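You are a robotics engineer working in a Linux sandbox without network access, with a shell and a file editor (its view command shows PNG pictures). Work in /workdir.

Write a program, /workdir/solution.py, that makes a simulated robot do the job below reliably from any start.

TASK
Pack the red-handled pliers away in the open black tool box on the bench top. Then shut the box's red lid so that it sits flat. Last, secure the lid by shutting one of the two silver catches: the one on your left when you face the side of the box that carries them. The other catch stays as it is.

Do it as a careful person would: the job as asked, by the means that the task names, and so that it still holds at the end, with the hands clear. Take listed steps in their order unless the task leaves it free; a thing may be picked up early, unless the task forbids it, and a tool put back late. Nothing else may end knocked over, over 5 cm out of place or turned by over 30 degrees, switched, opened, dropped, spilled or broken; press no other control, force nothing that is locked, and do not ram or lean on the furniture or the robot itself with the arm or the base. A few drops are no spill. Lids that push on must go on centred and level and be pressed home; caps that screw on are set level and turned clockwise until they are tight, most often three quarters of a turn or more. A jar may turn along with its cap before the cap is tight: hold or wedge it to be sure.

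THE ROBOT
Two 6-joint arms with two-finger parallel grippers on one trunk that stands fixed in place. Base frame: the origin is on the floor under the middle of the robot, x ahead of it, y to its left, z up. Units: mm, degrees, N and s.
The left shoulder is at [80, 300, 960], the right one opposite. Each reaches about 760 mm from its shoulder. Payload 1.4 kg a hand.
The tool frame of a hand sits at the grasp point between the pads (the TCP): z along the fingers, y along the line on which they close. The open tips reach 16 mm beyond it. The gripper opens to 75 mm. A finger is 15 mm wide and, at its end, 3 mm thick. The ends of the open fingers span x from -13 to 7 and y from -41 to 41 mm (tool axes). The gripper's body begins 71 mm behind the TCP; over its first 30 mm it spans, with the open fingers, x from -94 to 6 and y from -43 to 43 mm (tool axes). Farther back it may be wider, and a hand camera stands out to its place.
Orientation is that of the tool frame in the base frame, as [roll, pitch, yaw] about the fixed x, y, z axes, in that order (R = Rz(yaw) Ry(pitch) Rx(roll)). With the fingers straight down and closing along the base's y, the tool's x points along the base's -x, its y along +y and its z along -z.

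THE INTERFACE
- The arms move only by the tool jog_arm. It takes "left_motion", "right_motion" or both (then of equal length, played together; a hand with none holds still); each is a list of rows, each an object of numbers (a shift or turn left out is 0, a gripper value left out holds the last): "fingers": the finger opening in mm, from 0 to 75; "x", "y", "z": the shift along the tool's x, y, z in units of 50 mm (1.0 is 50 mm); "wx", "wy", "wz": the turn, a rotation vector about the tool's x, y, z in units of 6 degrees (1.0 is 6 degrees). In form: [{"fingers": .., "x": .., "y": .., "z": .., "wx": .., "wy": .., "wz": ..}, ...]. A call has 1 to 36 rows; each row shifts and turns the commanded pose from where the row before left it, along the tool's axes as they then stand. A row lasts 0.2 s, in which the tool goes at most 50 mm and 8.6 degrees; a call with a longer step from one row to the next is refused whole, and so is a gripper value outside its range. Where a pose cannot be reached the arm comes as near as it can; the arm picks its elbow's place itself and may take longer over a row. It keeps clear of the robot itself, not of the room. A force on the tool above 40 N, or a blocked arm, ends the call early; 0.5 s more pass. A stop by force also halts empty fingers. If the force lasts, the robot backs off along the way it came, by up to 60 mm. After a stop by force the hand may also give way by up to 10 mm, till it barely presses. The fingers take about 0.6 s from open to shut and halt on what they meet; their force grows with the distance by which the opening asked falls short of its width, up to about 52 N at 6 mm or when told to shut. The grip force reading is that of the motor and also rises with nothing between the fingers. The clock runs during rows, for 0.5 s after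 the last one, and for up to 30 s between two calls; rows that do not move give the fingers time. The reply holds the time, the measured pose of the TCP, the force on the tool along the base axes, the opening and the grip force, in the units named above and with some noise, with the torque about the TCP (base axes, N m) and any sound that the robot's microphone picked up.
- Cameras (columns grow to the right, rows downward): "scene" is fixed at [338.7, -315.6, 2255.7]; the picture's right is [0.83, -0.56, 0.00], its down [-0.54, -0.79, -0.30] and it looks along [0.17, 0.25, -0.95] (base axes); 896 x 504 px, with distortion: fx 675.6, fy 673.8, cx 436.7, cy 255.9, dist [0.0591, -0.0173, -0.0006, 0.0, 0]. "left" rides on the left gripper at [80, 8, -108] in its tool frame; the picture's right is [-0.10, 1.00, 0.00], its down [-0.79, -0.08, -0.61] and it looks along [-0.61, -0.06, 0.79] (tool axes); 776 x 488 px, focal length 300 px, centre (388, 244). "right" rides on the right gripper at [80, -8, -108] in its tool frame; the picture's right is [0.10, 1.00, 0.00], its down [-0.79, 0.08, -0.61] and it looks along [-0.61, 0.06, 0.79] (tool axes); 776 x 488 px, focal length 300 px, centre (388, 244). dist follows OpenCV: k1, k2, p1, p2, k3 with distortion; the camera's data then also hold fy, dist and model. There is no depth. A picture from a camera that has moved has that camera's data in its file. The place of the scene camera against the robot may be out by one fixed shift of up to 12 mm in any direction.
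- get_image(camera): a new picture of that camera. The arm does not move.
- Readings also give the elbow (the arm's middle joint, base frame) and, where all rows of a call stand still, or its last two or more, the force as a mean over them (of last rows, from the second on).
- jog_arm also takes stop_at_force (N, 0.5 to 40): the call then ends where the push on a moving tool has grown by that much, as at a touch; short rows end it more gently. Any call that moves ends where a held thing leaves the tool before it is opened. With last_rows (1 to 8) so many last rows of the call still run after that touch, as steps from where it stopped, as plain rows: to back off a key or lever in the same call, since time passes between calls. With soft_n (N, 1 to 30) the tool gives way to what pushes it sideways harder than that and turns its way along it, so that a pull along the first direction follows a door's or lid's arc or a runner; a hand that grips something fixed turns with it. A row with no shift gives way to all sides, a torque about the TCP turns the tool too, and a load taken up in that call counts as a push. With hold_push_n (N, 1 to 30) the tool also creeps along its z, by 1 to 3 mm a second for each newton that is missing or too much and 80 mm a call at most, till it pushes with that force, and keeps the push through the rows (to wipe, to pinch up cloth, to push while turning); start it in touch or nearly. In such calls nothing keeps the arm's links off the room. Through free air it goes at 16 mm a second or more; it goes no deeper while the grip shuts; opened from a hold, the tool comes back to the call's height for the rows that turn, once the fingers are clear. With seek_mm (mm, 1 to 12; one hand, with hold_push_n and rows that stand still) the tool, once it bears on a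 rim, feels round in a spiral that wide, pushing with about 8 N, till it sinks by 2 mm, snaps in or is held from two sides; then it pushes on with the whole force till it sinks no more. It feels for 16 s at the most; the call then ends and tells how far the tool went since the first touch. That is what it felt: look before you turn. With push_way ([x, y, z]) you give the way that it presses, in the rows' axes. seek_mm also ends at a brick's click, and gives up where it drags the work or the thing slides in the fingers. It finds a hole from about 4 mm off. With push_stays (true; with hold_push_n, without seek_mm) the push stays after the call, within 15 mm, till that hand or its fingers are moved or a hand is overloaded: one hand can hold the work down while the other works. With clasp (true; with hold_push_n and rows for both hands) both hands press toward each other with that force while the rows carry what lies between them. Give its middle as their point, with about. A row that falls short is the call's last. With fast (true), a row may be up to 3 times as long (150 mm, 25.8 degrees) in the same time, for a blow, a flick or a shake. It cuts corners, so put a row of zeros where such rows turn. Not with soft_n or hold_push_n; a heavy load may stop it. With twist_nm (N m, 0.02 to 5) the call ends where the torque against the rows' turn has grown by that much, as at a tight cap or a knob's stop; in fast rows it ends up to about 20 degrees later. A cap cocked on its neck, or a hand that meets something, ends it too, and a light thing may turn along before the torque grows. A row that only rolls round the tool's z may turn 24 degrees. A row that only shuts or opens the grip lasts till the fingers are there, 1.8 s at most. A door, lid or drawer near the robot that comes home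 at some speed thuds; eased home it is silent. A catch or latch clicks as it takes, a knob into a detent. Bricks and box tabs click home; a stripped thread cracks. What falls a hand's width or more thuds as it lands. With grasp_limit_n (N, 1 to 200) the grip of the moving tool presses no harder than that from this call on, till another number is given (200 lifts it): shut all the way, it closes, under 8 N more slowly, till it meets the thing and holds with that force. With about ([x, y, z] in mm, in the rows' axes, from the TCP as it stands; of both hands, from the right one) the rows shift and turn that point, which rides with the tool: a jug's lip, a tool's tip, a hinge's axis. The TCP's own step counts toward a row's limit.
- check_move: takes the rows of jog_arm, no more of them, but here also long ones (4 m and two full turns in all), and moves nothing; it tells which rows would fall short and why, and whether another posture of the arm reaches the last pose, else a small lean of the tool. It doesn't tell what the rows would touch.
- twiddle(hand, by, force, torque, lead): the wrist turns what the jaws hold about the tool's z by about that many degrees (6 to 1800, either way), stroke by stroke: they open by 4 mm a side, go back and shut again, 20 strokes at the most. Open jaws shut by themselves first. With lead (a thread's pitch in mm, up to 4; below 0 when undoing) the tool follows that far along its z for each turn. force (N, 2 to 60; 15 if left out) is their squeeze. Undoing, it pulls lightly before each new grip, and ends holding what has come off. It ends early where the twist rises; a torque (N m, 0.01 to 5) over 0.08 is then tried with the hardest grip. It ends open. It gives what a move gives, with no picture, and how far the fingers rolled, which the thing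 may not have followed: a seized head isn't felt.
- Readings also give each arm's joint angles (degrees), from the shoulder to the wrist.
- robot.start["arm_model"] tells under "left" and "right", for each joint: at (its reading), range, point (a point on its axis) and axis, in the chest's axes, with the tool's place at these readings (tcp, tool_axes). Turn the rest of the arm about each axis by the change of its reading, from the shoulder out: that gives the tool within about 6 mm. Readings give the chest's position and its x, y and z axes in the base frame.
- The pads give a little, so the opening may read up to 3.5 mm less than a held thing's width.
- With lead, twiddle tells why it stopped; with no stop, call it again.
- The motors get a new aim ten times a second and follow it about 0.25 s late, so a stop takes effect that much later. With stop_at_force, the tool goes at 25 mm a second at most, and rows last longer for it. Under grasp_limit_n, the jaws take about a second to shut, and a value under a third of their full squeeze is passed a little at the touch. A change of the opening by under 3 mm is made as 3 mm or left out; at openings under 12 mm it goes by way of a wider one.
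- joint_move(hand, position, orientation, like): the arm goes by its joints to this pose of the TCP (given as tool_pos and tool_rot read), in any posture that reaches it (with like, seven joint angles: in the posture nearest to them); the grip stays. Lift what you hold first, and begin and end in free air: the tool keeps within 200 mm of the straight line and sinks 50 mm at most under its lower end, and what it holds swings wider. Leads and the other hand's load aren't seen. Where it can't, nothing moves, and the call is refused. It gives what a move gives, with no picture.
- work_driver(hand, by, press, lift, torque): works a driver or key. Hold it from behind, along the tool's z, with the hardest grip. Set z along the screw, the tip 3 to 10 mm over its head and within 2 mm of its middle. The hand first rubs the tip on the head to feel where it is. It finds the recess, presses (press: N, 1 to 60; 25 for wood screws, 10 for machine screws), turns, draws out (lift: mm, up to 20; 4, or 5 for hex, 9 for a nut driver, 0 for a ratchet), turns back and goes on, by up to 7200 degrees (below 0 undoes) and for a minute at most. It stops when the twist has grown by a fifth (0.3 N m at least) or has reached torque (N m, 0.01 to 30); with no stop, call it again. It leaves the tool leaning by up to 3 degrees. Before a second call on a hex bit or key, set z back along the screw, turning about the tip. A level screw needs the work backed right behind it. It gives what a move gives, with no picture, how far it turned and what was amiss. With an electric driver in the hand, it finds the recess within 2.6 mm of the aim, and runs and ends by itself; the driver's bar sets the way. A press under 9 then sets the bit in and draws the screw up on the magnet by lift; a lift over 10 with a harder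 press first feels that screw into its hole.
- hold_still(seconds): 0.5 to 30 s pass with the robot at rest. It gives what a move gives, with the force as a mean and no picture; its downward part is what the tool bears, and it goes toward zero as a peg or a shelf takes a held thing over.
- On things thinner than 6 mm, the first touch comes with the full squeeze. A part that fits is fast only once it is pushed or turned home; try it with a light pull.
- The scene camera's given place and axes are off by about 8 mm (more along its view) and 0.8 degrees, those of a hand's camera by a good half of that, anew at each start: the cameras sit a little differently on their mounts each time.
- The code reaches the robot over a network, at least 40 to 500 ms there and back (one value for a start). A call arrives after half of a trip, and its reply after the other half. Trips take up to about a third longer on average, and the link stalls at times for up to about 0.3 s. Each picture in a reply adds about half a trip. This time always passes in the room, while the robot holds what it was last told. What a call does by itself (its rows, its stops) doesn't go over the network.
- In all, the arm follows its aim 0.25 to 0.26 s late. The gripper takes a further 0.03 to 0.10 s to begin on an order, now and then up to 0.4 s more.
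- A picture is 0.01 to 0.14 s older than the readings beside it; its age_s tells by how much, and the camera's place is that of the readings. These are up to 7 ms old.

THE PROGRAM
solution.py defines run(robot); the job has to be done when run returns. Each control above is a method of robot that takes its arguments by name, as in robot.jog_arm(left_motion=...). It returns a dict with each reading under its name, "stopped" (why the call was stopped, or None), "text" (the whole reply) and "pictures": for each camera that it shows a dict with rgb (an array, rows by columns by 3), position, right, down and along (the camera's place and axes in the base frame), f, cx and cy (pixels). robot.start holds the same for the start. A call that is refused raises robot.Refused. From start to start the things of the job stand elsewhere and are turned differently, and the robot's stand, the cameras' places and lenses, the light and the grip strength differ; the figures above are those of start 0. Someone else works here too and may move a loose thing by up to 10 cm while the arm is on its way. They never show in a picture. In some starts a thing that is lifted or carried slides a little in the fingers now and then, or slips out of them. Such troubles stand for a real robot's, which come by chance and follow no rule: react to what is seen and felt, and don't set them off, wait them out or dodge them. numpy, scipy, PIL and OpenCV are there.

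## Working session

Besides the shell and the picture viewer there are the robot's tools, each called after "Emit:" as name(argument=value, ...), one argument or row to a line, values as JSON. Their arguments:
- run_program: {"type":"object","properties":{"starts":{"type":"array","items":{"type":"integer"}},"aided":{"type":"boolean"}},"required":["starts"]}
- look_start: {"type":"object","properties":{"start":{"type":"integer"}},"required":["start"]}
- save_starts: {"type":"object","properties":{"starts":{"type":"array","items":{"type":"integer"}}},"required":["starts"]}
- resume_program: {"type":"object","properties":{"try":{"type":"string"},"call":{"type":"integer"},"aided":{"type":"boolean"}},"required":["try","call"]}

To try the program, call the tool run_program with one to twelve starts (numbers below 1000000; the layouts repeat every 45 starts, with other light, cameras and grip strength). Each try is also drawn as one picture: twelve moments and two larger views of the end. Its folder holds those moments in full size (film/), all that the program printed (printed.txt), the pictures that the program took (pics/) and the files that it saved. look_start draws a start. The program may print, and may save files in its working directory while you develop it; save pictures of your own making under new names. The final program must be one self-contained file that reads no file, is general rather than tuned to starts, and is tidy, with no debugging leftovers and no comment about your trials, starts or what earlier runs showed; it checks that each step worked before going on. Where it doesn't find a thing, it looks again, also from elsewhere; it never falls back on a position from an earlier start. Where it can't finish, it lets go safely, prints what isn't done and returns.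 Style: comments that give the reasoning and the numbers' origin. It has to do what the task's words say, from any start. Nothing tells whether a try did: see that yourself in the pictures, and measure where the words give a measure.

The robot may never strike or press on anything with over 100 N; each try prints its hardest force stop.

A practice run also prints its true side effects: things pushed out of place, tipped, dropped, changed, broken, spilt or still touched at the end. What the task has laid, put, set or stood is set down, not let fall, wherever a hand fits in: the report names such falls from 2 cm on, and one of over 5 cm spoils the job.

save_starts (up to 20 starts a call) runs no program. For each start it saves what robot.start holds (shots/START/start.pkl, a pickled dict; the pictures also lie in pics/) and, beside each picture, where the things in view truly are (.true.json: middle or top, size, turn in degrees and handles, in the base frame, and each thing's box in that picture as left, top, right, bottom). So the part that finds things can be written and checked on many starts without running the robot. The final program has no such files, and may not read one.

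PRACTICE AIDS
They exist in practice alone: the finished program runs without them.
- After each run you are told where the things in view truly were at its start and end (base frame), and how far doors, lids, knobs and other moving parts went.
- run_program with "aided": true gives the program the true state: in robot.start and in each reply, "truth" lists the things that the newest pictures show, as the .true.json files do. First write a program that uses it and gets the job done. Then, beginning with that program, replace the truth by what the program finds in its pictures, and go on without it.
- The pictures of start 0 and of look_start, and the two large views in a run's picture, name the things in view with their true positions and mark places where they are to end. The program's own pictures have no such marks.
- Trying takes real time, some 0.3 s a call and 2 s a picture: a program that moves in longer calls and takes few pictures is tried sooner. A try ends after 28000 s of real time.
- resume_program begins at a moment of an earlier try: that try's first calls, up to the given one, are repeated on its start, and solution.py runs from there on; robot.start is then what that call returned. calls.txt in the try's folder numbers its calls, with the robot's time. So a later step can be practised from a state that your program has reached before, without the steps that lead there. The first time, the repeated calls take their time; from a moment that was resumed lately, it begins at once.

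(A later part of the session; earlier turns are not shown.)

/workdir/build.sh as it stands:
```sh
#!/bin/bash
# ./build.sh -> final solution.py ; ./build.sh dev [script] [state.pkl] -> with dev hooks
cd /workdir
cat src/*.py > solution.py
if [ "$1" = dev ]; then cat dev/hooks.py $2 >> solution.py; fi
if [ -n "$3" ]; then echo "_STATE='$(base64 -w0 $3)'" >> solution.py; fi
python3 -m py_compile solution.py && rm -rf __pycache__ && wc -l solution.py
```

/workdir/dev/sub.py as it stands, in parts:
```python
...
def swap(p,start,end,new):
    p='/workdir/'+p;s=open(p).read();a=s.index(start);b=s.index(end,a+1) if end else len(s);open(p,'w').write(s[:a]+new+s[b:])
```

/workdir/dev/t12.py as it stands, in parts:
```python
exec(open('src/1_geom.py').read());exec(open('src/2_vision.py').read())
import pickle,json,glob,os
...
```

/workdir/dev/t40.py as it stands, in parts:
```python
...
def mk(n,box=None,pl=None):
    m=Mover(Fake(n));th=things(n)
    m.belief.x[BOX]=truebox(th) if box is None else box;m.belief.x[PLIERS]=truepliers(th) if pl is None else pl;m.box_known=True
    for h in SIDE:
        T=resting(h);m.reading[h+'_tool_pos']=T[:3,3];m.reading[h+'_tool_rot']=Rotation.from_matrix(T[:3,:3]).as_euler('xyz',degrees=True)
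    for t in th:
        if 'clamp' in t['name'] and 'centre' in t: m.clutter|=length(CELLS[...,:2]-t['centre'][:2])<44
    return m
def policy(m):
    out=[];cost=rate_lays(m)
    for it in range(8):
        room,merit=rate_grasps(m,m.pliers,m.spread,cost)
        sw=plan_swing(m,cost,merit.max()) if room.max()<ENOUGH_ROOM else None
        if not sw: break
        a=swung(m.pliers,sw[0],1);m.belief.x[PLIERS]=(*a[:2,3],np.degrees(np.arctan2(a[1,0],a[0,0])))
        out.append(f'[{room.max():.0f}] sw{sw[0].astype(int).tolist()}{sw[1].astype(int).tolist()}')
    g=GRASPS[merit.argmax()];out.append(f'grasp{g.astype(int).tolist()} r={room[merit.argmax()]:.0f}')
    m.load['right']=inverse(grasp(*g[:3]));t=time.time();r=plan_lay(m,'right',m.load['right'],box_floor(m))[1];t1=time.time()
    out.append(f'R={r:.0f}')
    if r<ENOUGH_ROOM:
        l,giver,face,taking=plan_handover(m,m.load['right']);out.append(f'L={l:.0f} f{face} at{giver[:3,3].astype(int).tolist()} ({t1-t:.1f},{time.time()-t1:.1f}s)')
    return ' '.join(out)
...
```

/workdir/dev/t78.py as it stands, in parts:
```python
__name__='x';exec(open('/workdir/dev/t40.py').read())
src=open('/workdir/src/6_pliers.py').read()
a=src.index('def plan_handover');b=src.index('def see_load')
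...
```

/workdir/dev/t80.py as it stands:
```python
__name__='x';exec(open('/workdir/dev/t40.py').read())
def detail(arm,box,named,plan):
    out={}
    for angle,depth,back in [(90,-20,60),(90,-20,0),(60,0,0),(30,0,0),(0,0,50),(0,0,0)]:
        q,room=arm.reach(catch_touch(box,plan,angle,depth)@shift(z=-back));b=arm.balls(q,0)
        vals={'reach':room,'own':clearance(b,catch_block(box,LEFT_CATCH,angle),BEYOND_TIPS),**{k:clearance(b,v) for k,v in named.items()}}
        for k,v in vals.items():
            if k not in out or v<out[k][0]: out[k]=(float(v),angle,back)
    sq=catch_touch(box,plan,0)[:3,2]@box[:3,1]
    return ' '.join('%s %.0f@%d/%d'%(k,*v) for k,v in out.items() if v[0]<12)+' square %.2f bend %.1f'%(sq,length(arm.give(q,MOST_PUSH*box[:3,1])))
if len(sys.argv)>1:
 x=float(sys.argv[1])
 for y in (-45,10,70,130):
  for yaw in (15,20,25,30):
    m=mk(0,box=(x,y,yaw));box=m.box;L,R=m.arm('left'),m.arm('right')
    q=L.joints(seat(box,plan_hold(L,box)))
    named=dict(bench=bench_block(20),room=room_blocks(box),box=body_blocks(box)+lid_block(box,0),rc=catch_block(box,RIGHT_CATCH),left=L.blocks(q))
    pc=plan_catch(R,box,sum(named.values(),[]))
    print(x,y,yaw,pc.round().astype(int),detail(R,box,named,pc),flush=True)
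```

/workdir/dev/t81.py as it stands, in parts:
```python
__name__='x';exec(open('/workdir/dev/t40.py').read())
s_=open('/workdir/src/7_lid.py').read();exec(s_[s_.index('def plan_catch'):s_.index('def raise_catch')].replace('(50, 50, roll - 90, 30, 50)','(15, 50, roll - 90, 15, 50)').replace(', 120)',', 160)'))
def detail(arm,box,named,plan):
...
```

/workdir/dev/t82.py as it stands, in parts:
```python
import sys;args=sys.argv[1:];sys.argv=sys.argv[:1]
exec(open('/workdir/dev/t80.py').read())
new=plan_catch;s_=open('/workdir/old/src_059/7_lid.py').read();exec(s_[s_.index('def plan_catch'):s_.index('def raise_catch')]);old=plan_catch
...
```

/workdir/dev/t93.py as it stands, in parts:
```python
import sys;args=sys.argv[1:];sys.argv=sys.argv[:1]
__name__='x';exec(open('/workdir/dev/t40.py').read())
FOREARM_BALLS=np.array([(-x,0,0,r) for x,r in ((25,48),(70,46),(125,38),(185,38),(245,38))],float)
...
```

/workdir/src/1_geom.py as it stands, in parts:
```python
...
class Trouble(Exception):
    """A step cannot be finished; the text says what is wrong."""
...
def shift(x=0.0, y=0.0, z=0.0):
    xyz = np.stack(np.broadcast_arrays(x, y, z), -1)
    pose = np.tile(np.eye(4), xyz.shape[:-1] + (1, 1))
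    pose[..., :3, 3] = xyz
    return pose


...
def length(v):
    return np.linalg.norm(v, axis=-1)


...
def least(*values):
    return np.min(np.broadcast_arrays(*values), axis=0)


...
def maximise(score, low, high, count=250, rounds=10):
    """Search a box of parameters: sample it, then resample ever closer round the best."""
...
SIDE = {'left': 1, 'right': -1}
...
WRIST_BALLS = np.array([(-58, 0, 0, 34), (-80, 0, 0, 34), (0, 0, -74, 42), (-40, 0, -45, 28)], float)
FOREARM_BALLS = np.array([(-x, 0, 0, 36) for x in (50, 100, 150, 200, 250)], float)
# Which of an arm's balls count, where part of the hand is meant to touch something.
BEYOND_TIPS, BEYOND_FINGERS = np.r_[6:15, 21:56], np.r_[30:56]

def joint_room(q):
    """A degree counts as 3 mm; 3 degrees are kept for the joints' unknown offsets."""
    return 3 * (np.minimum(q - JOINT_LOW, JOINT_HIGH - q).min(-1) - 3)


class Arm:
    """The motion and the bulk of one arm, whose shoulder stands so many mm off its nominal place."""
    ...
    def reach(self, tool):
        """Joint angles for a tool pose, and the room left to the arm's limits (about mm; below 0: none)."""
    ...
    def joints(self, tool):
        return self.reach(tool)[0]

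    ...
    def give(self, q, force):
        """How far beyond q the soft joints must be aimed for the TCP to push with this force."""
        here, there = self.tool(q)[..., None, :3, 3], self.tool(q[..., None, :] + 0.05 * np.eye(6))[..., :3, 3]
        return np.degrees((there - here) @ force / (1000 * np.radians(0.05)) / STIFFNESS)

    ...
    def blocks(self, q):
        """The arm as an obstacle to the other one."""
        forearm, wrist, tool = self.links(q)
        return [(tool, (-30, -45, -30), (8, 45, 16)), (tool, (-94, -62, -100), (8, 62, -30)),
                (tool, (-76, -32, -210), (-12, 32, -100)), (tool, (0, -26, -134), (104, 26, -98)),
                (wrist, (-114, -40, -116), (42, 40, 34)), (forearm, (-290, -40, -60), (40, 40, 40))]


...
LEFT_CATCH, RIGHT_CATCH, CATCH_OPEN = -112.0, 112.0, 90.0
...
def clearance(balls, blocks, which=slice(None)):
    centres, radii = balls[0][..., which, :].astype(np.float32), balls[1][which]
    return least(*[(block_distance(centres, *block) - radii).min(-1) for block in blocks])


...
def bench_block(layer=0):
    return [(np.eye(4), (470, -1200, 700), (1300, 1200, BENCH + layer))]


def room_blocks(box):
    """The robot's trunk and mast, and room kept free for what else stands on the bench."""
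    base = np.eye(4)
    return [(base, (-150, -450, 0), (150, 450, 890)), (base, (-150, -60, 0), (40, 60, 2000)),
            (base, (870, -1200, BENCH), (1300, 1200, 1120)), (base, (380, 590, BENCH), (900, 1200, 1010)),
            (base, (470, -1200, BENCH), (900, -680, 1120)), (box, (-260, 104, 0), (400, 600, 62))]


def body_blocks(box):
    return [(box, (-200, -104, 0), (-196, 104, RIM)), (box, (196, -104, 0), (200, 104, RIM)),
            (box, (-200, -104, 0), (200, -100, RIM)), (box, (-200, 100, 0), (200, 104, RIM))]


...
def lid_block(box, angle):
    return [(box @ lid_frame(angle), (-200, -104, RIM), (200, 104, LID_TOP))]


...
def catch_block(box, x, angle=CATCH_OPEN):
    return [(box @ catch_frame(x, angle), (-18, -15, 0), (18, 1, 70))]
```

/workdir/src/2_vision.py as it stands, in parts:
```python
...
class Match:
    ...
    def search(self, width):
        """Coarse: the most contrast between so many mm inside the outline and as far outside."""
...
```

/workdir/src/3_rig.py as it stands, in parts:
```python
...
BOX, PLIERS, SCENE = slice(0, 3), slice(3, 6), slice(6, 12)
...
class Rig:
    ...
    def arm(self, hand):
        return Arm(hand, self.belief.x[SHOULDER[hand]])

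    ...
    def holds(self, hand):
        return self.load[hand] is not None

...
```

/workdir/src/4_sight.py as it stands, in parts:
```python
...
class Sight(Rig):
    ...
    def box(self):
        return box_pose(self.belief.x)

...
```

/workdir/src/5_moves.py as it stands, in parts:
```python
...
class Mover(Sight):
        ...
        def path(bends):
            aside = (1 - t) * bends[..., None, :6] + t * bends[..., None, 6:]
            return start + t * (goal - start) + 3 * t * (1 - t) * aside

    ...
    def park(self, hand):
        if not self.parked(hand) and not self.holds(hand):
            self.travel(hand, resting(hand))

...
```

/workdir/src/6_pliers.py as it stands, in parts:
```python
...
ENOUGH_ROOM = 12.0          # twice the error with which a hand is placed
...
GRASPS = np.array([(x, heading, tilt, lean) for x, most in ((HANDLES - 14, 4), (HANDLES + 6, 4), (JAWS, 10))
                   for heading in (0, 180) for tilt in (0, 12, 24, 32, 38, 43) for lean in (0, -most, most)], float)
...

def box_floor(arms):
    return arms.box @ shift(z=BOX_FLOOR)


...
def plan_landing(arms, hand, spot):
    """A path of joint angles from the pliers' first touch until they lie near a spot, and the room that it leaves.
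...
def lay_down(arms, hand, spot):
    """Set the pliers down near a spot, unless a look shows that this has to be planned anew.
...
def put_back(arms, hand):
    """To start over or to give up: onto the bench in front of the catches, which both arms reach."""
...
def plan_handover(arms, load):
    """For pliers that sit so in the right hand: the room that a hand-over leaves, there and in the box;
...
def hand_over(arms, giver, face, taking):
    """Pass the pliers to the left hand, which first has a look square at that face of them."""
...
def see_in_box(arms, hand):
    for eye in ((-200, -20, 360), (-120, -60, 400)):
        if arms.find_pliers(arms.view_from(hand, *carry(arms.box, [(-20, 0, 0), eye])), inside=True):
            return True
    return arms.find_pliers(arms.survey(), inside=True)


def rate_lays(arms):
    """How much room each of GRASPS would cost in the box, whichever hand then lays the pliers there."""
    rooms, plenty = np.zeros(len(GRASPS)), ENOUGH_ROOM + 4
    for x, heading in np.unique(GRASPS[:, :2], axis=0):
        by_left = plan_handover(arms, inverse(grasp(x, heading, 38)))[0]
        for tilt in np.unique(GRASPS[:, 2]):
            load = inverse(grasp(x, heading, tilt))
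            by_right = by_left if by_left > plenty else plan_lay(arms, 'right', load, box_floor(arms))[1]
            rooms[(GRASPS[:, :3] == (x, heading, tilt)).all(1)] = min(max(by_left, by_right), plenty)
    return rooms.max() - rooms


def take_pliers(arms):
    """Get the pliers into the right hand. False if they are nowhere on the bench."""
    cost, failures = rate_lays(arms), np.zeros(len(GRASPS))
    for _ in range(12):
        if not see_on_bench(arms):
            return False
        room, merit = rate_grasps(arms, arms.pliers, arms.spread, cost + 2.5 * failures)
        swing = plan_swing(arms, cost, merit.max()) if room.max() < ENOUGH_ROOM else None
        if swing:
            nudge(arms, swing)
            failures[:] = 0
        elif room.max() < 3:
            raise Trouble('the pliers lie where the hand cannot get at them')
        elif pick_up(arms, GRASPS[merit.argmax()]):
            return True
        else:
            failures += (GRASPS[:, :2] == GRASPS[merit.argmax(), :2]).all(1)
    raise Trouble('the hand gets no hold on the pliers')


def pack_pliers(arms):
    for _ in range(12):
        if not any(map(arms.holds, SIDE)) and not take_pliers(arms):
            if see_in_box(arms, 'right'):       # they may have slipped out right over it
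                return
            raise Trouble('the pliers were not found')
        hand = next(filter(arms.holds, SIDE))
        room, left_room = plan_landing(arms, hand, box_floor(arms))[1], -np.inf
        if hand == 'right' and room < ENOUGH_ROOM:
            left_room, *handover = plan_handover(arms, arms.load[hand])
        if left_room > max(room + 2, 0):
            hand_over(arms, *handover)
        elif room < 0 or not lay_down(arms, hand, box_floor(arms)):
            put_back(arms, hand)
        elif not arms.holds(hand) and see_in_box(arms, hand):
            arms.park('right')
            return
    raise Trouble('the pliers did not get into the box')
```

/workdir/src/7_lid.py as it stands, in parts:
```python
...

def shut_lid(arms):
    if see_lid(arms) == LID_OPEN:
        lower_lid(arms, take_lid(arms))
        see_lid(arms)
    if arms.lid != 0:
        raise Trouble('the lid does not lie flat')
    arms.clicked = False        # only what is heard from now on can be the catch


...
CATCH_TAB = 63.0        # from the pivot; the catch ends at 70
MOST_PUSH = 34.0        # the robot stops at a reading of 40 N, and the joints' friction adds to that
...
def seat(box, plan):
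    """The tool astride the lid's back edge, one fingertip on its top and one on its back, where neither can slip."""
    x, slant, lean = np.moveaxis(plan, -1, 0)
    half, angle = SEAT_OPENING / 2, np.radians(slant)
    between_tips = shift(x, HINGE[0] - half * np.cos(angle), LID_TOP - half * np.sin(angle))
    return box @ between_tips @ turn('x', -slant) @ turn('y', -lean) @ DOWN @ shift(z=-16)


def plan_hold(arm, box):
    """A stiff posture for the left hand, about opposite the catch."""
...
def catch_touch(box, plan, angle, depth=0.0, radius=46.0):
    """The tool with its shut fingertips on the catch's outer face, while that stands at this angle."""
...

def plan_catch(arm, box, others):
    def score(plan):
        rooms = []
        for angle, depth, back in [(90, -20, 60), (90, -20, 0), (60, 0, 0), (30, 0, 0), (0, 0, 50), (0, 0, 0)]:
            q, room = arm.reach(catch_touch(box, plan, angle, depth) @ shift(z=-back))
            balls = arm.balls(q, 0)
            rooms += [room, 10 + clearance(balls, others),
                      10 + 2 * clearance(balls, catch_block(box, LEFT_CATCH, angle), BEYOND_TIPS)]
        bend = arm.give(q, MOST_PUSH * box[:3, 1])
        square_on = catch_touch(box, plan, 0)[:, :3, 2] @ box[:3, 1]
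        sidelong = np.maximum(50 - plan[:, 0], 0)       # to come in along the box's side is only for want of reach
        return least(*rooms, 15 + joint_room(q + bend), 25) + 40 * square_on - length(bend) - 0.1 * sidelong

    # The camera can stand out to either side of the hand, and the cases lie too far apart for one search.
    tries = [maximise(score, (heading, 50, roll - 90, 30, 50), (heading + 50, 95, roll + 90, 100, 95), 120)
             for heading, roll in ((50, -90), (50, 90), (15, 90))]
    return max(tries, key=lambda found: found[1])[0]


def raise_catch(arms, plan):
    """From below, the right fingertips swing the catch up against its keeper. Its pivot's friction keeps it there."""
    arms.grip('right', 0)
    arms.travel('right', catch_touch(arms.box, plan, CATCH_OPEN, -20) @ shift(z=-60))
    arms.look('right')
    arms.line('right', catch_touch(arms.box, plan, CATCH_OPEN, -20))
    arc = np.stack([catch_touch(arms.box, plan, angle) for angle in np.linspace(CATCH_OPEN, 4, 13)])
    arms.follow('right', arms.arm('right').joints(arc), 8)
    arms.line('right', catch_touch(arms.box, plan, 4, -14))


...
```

```bash
cd /workdir && python3 - <<'E'
import sys;sys.path.insert(0,'dev');from sub import *
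sub('src/1_geom.py',"FOREARM_BALLS = np.array([(-x, 0, 0, 36) for x in (50, 100, 150, 200, 250)], float)\n",
"# The forearm ends in a bracket of 76 x 60 mm, whose corners stand out by 48.\n"
"FOREARM_BALLS = np.array([(-25 - 44 * i, 0, 0, radius) for i, radius in enumerate((48, 46, 38, 36, 36, 36))], float)\n")
sub('src/1_geom.py',"np.r_[6:15, 21:56], np.r_[30:56]","np.r_[6:15, 21:57], np.r_[30:57]")
sub('src/6_pliers.py',"""        if left_room > max(room + 2, 0):
            hand_over(arms, *handover)
        elif room < 0 or not lay_down(arms, hand, box_floor(arms)):
            put_back(arms, hand)
        elif not arms.holds(hand) and see_in_box(arms, hand):
            arms.park('right')
            return
""","""        if left_room > max(room + 2, LEAST_ROOM):
            hand_over(arms, *handover)
        elif room < LEAST_ROOM or not lay_down(arms, hand, box_floor(arms)):
            put_back(arms, hand)
        elif not arms.holds(hand) and see_in_box(arms, hand):
            return
""")
sub('src/6_pliers.py',"def box_floor(arms):","LEAST_ROOM = -5.0       # a lay rated so low just brushes a wall, which the soft arm gives way to\n\n\ndef box_floor(arms):")
sub('src/7_lid.py',"def shut_lid(arms):\n","def shut_lid(arms):\n    arms.park('right')\n")
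swap('src/7_lid.py',"def plan_catch","def raise_catch",'''def plan_catch(arm, box, others):
    def score(plan):
        rooms = []
        for angle, depth, back in [(90, -20, 60), (90, -20, 0), (60, 0, 0), (30, 0, 0), (0, 0, 50), (0, 0, 0)]:
            q, room = arm.reach(catch_touch(box, plan, angle, depth) @ shift(z=-back))
            balls = arm.balls(q, 0)
            rooms += [room, 10 + clearance(balls, others),
                      10 + 2 * clearance(balls, catch_block(box, LEFT_CATCH, angle), BEYOND_TIPS)]
        # The run-up to the push needs a well bent elbow: near full stretch the fingertips sag by up to 20 mm.
        elbow = arm.joints(catch_touch(box, plan, 4, -16, CATCH_TAB))[:, 2]
        bend = arm.give(q, MOST_PUSH * box[:3, 1])
        square_on = catch_touch(box, plan, 0)[:, :3, 2] @ box[:3, 1]
        sidelong = np.maximum(50 - plan[:, 0], 0)       # to come in along the box's side is only for want of reach
        room = least(*rooms, 15 + joint_room(q + bend), elbow - 13, 25)
        return room + 40 * square_on - length(bend) - 0.1 * sidelong

    # The camera can stand out to either side of the hand, and the cases lie too far apart for one search.
    tries = [maximise(score, (heading, 50, roll - 90, 20, 50), (heading + 50, 95, roll + 90, 100, 95), 120)
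             for heading, roll in ((50, -90), (50, 90), (15, 90))]
    return max(tries, key=lambda found: found[1])[0]


''')
E
grep -n "LEAST_ROOM =" -B4 -A4 src/6_pliers.py
cat > dev/t96.py <<'E'
import sys;args=sys.argv[1:];sys.argv=sys.argv[:1]
exec(open('/workdir/dev/t80.py').read())
new=plan_catch;s_=open('/workdir/old/src_060/7_lid.py').read();exec(s_[s_.index('def plan_catch'):s_.index('def raise_catch')]);old=plan_catch
for n in args:
    m=mk(int(n)) if ',' not in n else mk(0,box=eval(n));box=m.box;L,R=m.arm('left'),Arm('right',(-5,0,0))
    q=L.joints(seat(box,plan_hold(L,box)))
    named=dict(bench=bench_block(20),room=room_blocks(box),box=body_blocks(box)+lid_block(box,0),rc=catch_block(box,RIGHT_CATCH),left=L.blocks(q))
    out=[]
    for f in (old,new):
        pc=f(R,box,sum(named.values(),[]));out.append(str(pc.round().astype(int))+' elb %.0f '%R.joints(catch_touch(box,pc,4,-16,63))[2]+detail(R,box,named,pc))
    print(n,m.belief.x[BOX].astype(int),' | '.join(out),flush=True)
E
(OMP_NUM_THREADS=1 timeout 560 python3 dev/t96.py 31 "(711,127,33)" 19 20 21 22 25 28 2 37 > /tmp/a.txt &) ; OMP_NUM_THREADS=1 timeout 560 python3 dev/t96.py 0 1 4 14 15 24 35 36 18 29 > /tmp/b.txt; sleep 5; cat /tmp/a.txt /tmp/b.txt
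```

```text
156-
157-
158-# ---------------------------------------------------------------- laying the pliers down
159-
160:LEAST_ROOM = -5.0       # a lay rated so low just brushes a wall, which the soft arm gives way to
161-
162-
163-def box_floor(arms):
164-    return arms.box @ shift(z=BOX_FLOOR)
31 [702 120  32] [15 70 90 34 93] elb 28 own 7@90/0 square 0.57 bend 27.0 | [16 70 90 32 95] elb 37 own 7@90/0 square 0.53 bend 27.9
(711,127,33) [711 127  33] [15 70 90 31 91] elb 19 own 7@90/0 square 0.52 bend 28.2 | [15 70 90 28 95] elb 38 own 7@90/0 square 0.47 bend 29.5
19 [682 130  21] [48 74 70 61 95] elb 35 own 6@90/0 square 0.87 bend 17.5 | [43 72 76 60 95] elb 37 own 6@90/0 square 0.87 bend 17.6
20 [690 -35  18] [33 67 98 50 75] elb 27 own 5@60/0 bench 10@90/0 square 0.74 bend 21.3 | [ 20  58 114  52  76] elb 33 own 5@90/0 bench 9@90/0 box 10@90/0 square 0.77 bend 19.4
21 [680  99  21] [44 73 74 58 95] elb 51 own 6@90/0 square 0.84 bend 18.0 | [44 73 73 57 95] elb 52 own 7@90/0 square 0.84 bend 18.1
22 [707 193  17] [50 74 71 58 91] elb 31 own 6@90/0 bench 12@90/0 square 0.85 bend 19.0 | [41 72 78 57 95] elb 36 own 7@90/0 square 0.84 bend 19.1
25 [701  95  20] [42 72 77 57 95] elb 37 own 7@90/0 square 0.84 bend 18.4 | [45 73 73 58 95] elb 36 own 7@90/0 square 0.84 bend 18.3
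28 [713  10  13] [49 74 70 56 95] elb 60 own 6@90/0 square 0.83 bend 18.1 | [46 73 71 56 95] elb 62 own 6@90/0 square 0.82 bend 18.5
2 [691 -43   9] [41 72 90 62 77] elb 41 own 5@60/0 bench 11@90/0 square 0.86 bend 17.7 | [ 31  65 100  63  79] elb 44 own 5@60/0 bench 10@90/0 square 0.88 bend 16.4
37 [755  45   9] [45 73 72 63 91] elb 30 own 6@90/0 square 0.89 bend 17.1 | [43 73 74 62 92] elb 36 own 6@90/0 square 0.88 bend 17.3
0 [677 -30   4] [51 75 64 63 94] elb 92 own 7@90/0 square 0.89 bend 14.8 | [71 73 69 62 89] elb 90 own 7@90/0 square 0.88 bend 15.2
1 [708 163   2] [77 73 69 78 90] elb 54 own 7@90/0 square 0.98 bend 13.7 | [76 73 69 79 90] elb 53 own 7@90/0 square 0.98 bend 13.7
4 [660 -19   0] [74 74 64 67 89] elb 99 own 8@90/0 square 0.92 bend 13.2 | [76 73 67 76 78] elb 67 own 7@90/0 square 0.95 bend 14.2
14 [723  64   1] [74 73 69 76 91] elb 61 own 7@90/0 square 0.97 bend 13.7 | [75 73 70 75 87] elb 58 own 7@90/0 square 0.97 bend 13.8
15 [710  -2   0] [76 72 73 72 85] elb 70 own 7@90/0 square 0.95 bend 13.8 | [76 73 70 73 82] elb 63 own 7@90/0 square 0.95 bend 14.1
24 [684 -37   4] [69 72 84 71 79] elb 42 own 5@90/0 bench 12@90/0 square 0.93 bend 15.3 | [69 74 71 65 82] elb 71 own 6@90/0 square 0.90 bend 16.2
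35 [683 -27   4] [70 73 74 70 79] elb 54 own 6@90/0 square 0.92 bend 15.7 | [46 73 71 64 95] elb 89 own 6@90/0 square 0.89 bend 14.7
36 [672 -63  -4] [76 73 65 67 90] elb 101 own 7@90/0 square 0.92 bend 13.0 | [77 73 69 76 78] elb 70 own 7@90/0 square 0.95 bend 14.0
18 [680  65 -30] [68 80 49 81 95] elb 122 own 8@90/0 square 0.98 bend 7.1 | [65 82 49 81 95] elb 123 own 9@90/0 square 0.98 bend 7.1
29 [705  46 -30] [ 50  82 -47  98  95] elb 121 own 8@90/0 square 0.99 bend 7.7 | [ 50  82 -47  99  95] elb 120 own 8@90/0 square 0.99 bend 7.6
```

```bash
cd /workdir && python3 - <<'E'
import sys;sys.path.insert(0,'dev');from sub import *
sub('src/6_pliers.py',"LEAST_ROOM = -5.0       # a lay rated so low just brushes a wall, which the soft arm gives way to\n\n\n","")
sub('src/6_pliers.py','"""How much room each of GRASPS would cost in the box, whichever hand then lays the pliers there."""','"""How much room each of GRASPS would leave in the box, whichever hand then lays the pliers there."""')
sub('src/6_pliers.py',"    return rooms.max() - rooms\n","    return rooms\n")
sub('src/6_pliers.py','''def take_pliers(arms):
    """Get the pliers into the right hand. False if they are nowhere on the bench."""
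    cost, failures = rate_lays(arms), np.zeros(len(GRASPS))
''','''def take_pliers(arms, cost):
    """Get the pliers into the right hand, by a grasp of low cost. False if they are nowhere on the bench."""
    failures = np.zeros(len(GRASPS))
''')
swap('src/6_pliers.py',"def pack_pliers",None,'''def pack_pliers(arms):
    rooms = rate_lays(arms)
    # Where no fresh grasp would do clearly better, the hand may brush a wall: the soft arm gives way by 1 N in 5 mm.
    needed = np.clip(rooms.max() - 6, -10, 0)
    for _ in range(12):
        if not any(map(arms.holds, SIDE)) and not take_pliers(arms, rooms.max() - rooms):
            if see_in_box(arms, 'right'):       # they may have slipped out right over it
                return
            raise Trouble('the pliers were not found')
        hand = next(filter(arms.holds, SIDE))
        room, left_room = plan_landing(arms, hand, box_floor(arms))[1], -np.inf
        if hand == 'right' and room < ENOUGH_ROOM:
            left_room, *handover = plan_handover(arms, arms.load[hand])
        if left_room > max(room + 2, needed):
            hand_over(arms, *handover)
        elif room < needed or not lay_down(arms, hand, box_floor(arms)):
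            put_back(arms, hand)
        elif not arms.holds(hand) and see_in_box(arms, hand):
            return
    raise Trouble('the pliers did not get into the box')
''')
sub('dev/t40.py',"cost=rate_lays(m)","rooms=rate_lays(m);cost=rooms.max()-rooms;out.append(f'best {rooms.max():.0f}')")
E
diff -r src old/src_060; (OMP_NUM_THREADS=1 timeout 570 python3 dev/t40.py 31 19 20 21 22 25 28 2 37 > /tmp/a.txt &) ; OMP_NUM_THREADS=1 timeout 570 python3 dev/t40.py 0 1 14 15 24 35 9 11 38 > /tmp/b.txt; sleep 15; cat /tmp/a.txt /tmp/b.txt
```

```text
diff -r src/1_geom.py old/src_060/1_geom.py
116,117c116
< # The forearm ends in a bracket of 76 x 60 mm, whose corners stand out by 48.
< FOREARM_BALLS = np.array([(-25 - 44 * i, 0, 0, radius) for i, radius in enumerate((48, 46, 38, 36, 36, 36))], float)
---
> FOREARM_BALLS = np.array([(-x, 0, 0, 36) for x in (50, 100, 150, 200, 250)], float)
119c118
< BEYOND_TIPS, BEYOND_FINGERS = np.r_[6:15, 21:57], np.r_[30:57]
---
> BEYOND_TIPS, BEYOND_FINGERS = np.r_[6:15, 21:56], np.r_[30:56]
diff -r src/6_pliers.py old/src_060/6_pliers.py
423c423
<     """How much room each of GRASPS would leave in the box, whichever hand then lays the pliers there."""
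---
>     """How much room each of GRASPS would cost in the box, whichever hand then lays the pliers there."""
431c431
<     return rooms
---
>     return rooms.max() - rooms
434,436c434,436
< def take_pliers(arms, cost):
<     """Get the pliers into the right hand, by a grasp of low cost. False if they are nowhere on the bench."""
<     failures = np.zeros(len(GRASPS))
---
> def take_pliers(arms):
>     """Get the pliers into the right hand. False if they are nowhere on the bench."""
>     cost, failures = rate_lays(arms), np.zeros(len(GRASPS))
455,457d454
<     rooms = rate_lays(arms)
<     # Where no fresh grasp would do clearly better, the hand may brush a wall: the soft arm gives way by 1 N in 5 mm.
<     needed = np.clip(rooms.max() - 6, -10, 0)
459c456
<         if not any(map(arms.holds, SIDE)) and not take_pliers(arms, rooms.max() - rooms):
---
>         if not any(map(arms.holds, SIDE)) and not take_pliers(arms):
467c464
<         if left_room > max(room + 2, needed):
---
>         if left_room > max(room + 2, 0):
469c466
<         elif room < needed or not lay_down(arms, hand, box_floor(arms)):
---
>         elif room < 0 or not lay_down(arms, hand, box_floor(arms)):
471a469
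>             arms.park('right')
diff -r src/7_lid.py old/src_060/7_lid.py
86d85
<     arms.park('right')
162,163d160
<         # The run-up to the push needs a well bent elbow: near full stretch the fingertips sag by up to 20 mm.
<         elbow = arm.joints(catch_touch(box, plan, 4, -16, CATCH_TAB))[:, 2]
167,168c164
<         room = least(*rooms, 15 + joint_room(q + bend), elbow - 13, 25)
<         return room + 40 * square_on - length(bend) - 0.1 * sidelong
---
>         return least(*rooms, 15 + joint_room(q + bend), 25) + 40 * square_on - length(bend) - 0.1 * sidelong
171c167
<     tries = [maximise(score, (heading, 50, roll - 90, 20, 50), (heading + 50, 95, roll + 90, 100, 95), 120)
---
>     tries = [maximise(score, (heading, 50, roll - 90, 30, 50), (heading + 50, 95, roll + 90, 100, 95), 120)
31 [702 120  32] [ 588 -278  142] best 6 grasp[-46, 180, 38, 0] r=27 R=5 L=-4 f180 at[670, -240, 1050] (0.1,1.0s)
19 [682 130  21] [ 759 -187  122] best 15 [-404] sw[-1, 36, 1, 0, 95][18, 53, -90] grasp[49, 180, 38, 0] r=28 R=-0 L=15 f180 at[536, -180, 1085] (0.1,0.8s)
20 [690 -35  18] [ 660 -310   19] best 16 grasp[-46, 0, 38, 4] r=28 R=21
21 [680  99  21] [ 693 -345 -146] best 15 grasp[49, 180, 43, 0] r=15 R=11 L=12 f180 at[569, -183, 1125] (0.1,0.8s)
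22 [707 193  17] [ 670 -185 -127] best 16 grasp[49, 180, 38, 10] r=29 R=-20 L=21 f0 at[565, -255, 953] (0.1,0.8s)
25 [701  95  20] [ 584 -216  120] best 12 grasp[49, 180, 38, -10] r=26 R=-0 L=12 f180 at[546, -180, 1096] (0.1,0.8s)
28 [713  10  13] [ 624 -259   47] best 16 grasp[-26, 0, 43, 0] r=15 R=15
2 [691 -43   9] [ 691 -287   -6] best 16 [-3] sw[1, -22, 1, 0, 40][35, 40, 90] grasp[-46, 0, 38, 0] r=28 R=22
37 [755  45   9] [ 586 -267  111] best 4 grasp[49, 180, 38, -10] r=26 R=-2 L=4 f180 at[540, -181, 1097] (0.1,0.8s)
0 [677 -30   4] [ 610 -237 -150] best 16 [8] sw[-1, 36, 1, 0, 40][0, 48, 45] grasp[49, 180, 38, 0] r=25 R=23
1 [708 163   2] [684 -76   1] best 16 [5] sw[1, -64, 1, 0, 40][0, 40, 90] grasp[-46, 0, 38, 0] r=28 R=-13 L=22 f0 at[585, -233, 960] (0.1,0.8s)
14 [723  64   1] [ 585 -245  -61] best 16 grasp[-26, 0, 38, 0] r=28 R=-1 L=19 f0 at[590, -299, 973] (0.1,0.8s)
15 [710  -2   0] [ 670 -211 -120] best 16 grasp[49, 180, 43, 10] r=16 R=18
24 [684 -37   4] [ 737 -442   87] best 16 [-533] sw[-1, 60, 1, -25, 95][18, 48, -90] grasp[49, 180, 38, 0] r=13 R=23
35 [683 -27   4] [ 744 -296  -38] best 16 [-72] sw[1, -22, 1, 0, 65][18, 48, -65] grasp[-46, 0, 38, 0] r=23 R=22
9 [667  70   7] [ 591 -258 -106] best 16 grasp[-46, 180, 38, 4] r=28 R=21
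11 [685  46   0] [ 594 -200  -58] best 16 grasp[49, 0, 38, 10] r=15 R=9 L=21 f180 at[648, -220, 1059] (0.1,0.8s)
38 [707  71  -4] [ 700 -215  119] best 16 [-195] sw[-1, 36, 1, 0, 65][18, 48, -45] grasp[49, 180, 38, 0] r=28 R=-0 L=22 f180 at[536, -177, 1085] (0.1,0.9s)
```

```bash
cd /workdir && python3 - <<'E'
import sys;sys.path.insert(0,'dev');from sub import *
sub('src/6_pliers.py',"the hand may brush a wall: the soft arm gives way by 1 N in 5 mm.","the hand may brush a wall: 10 mm is 2 N to the soft arm.")
E
./build.sh dev && timeout 500 python3 dev/sim.py 31 37 7; grep -c TROUB /tmp/dry/dbg.txt
```

```text
2004 solution.py
31 dry ok 28.1
37 dry ok 28.1
7 dry ok 24.8
log hash 38b3a4812a551db70b4fd22aacc5730d
0
```

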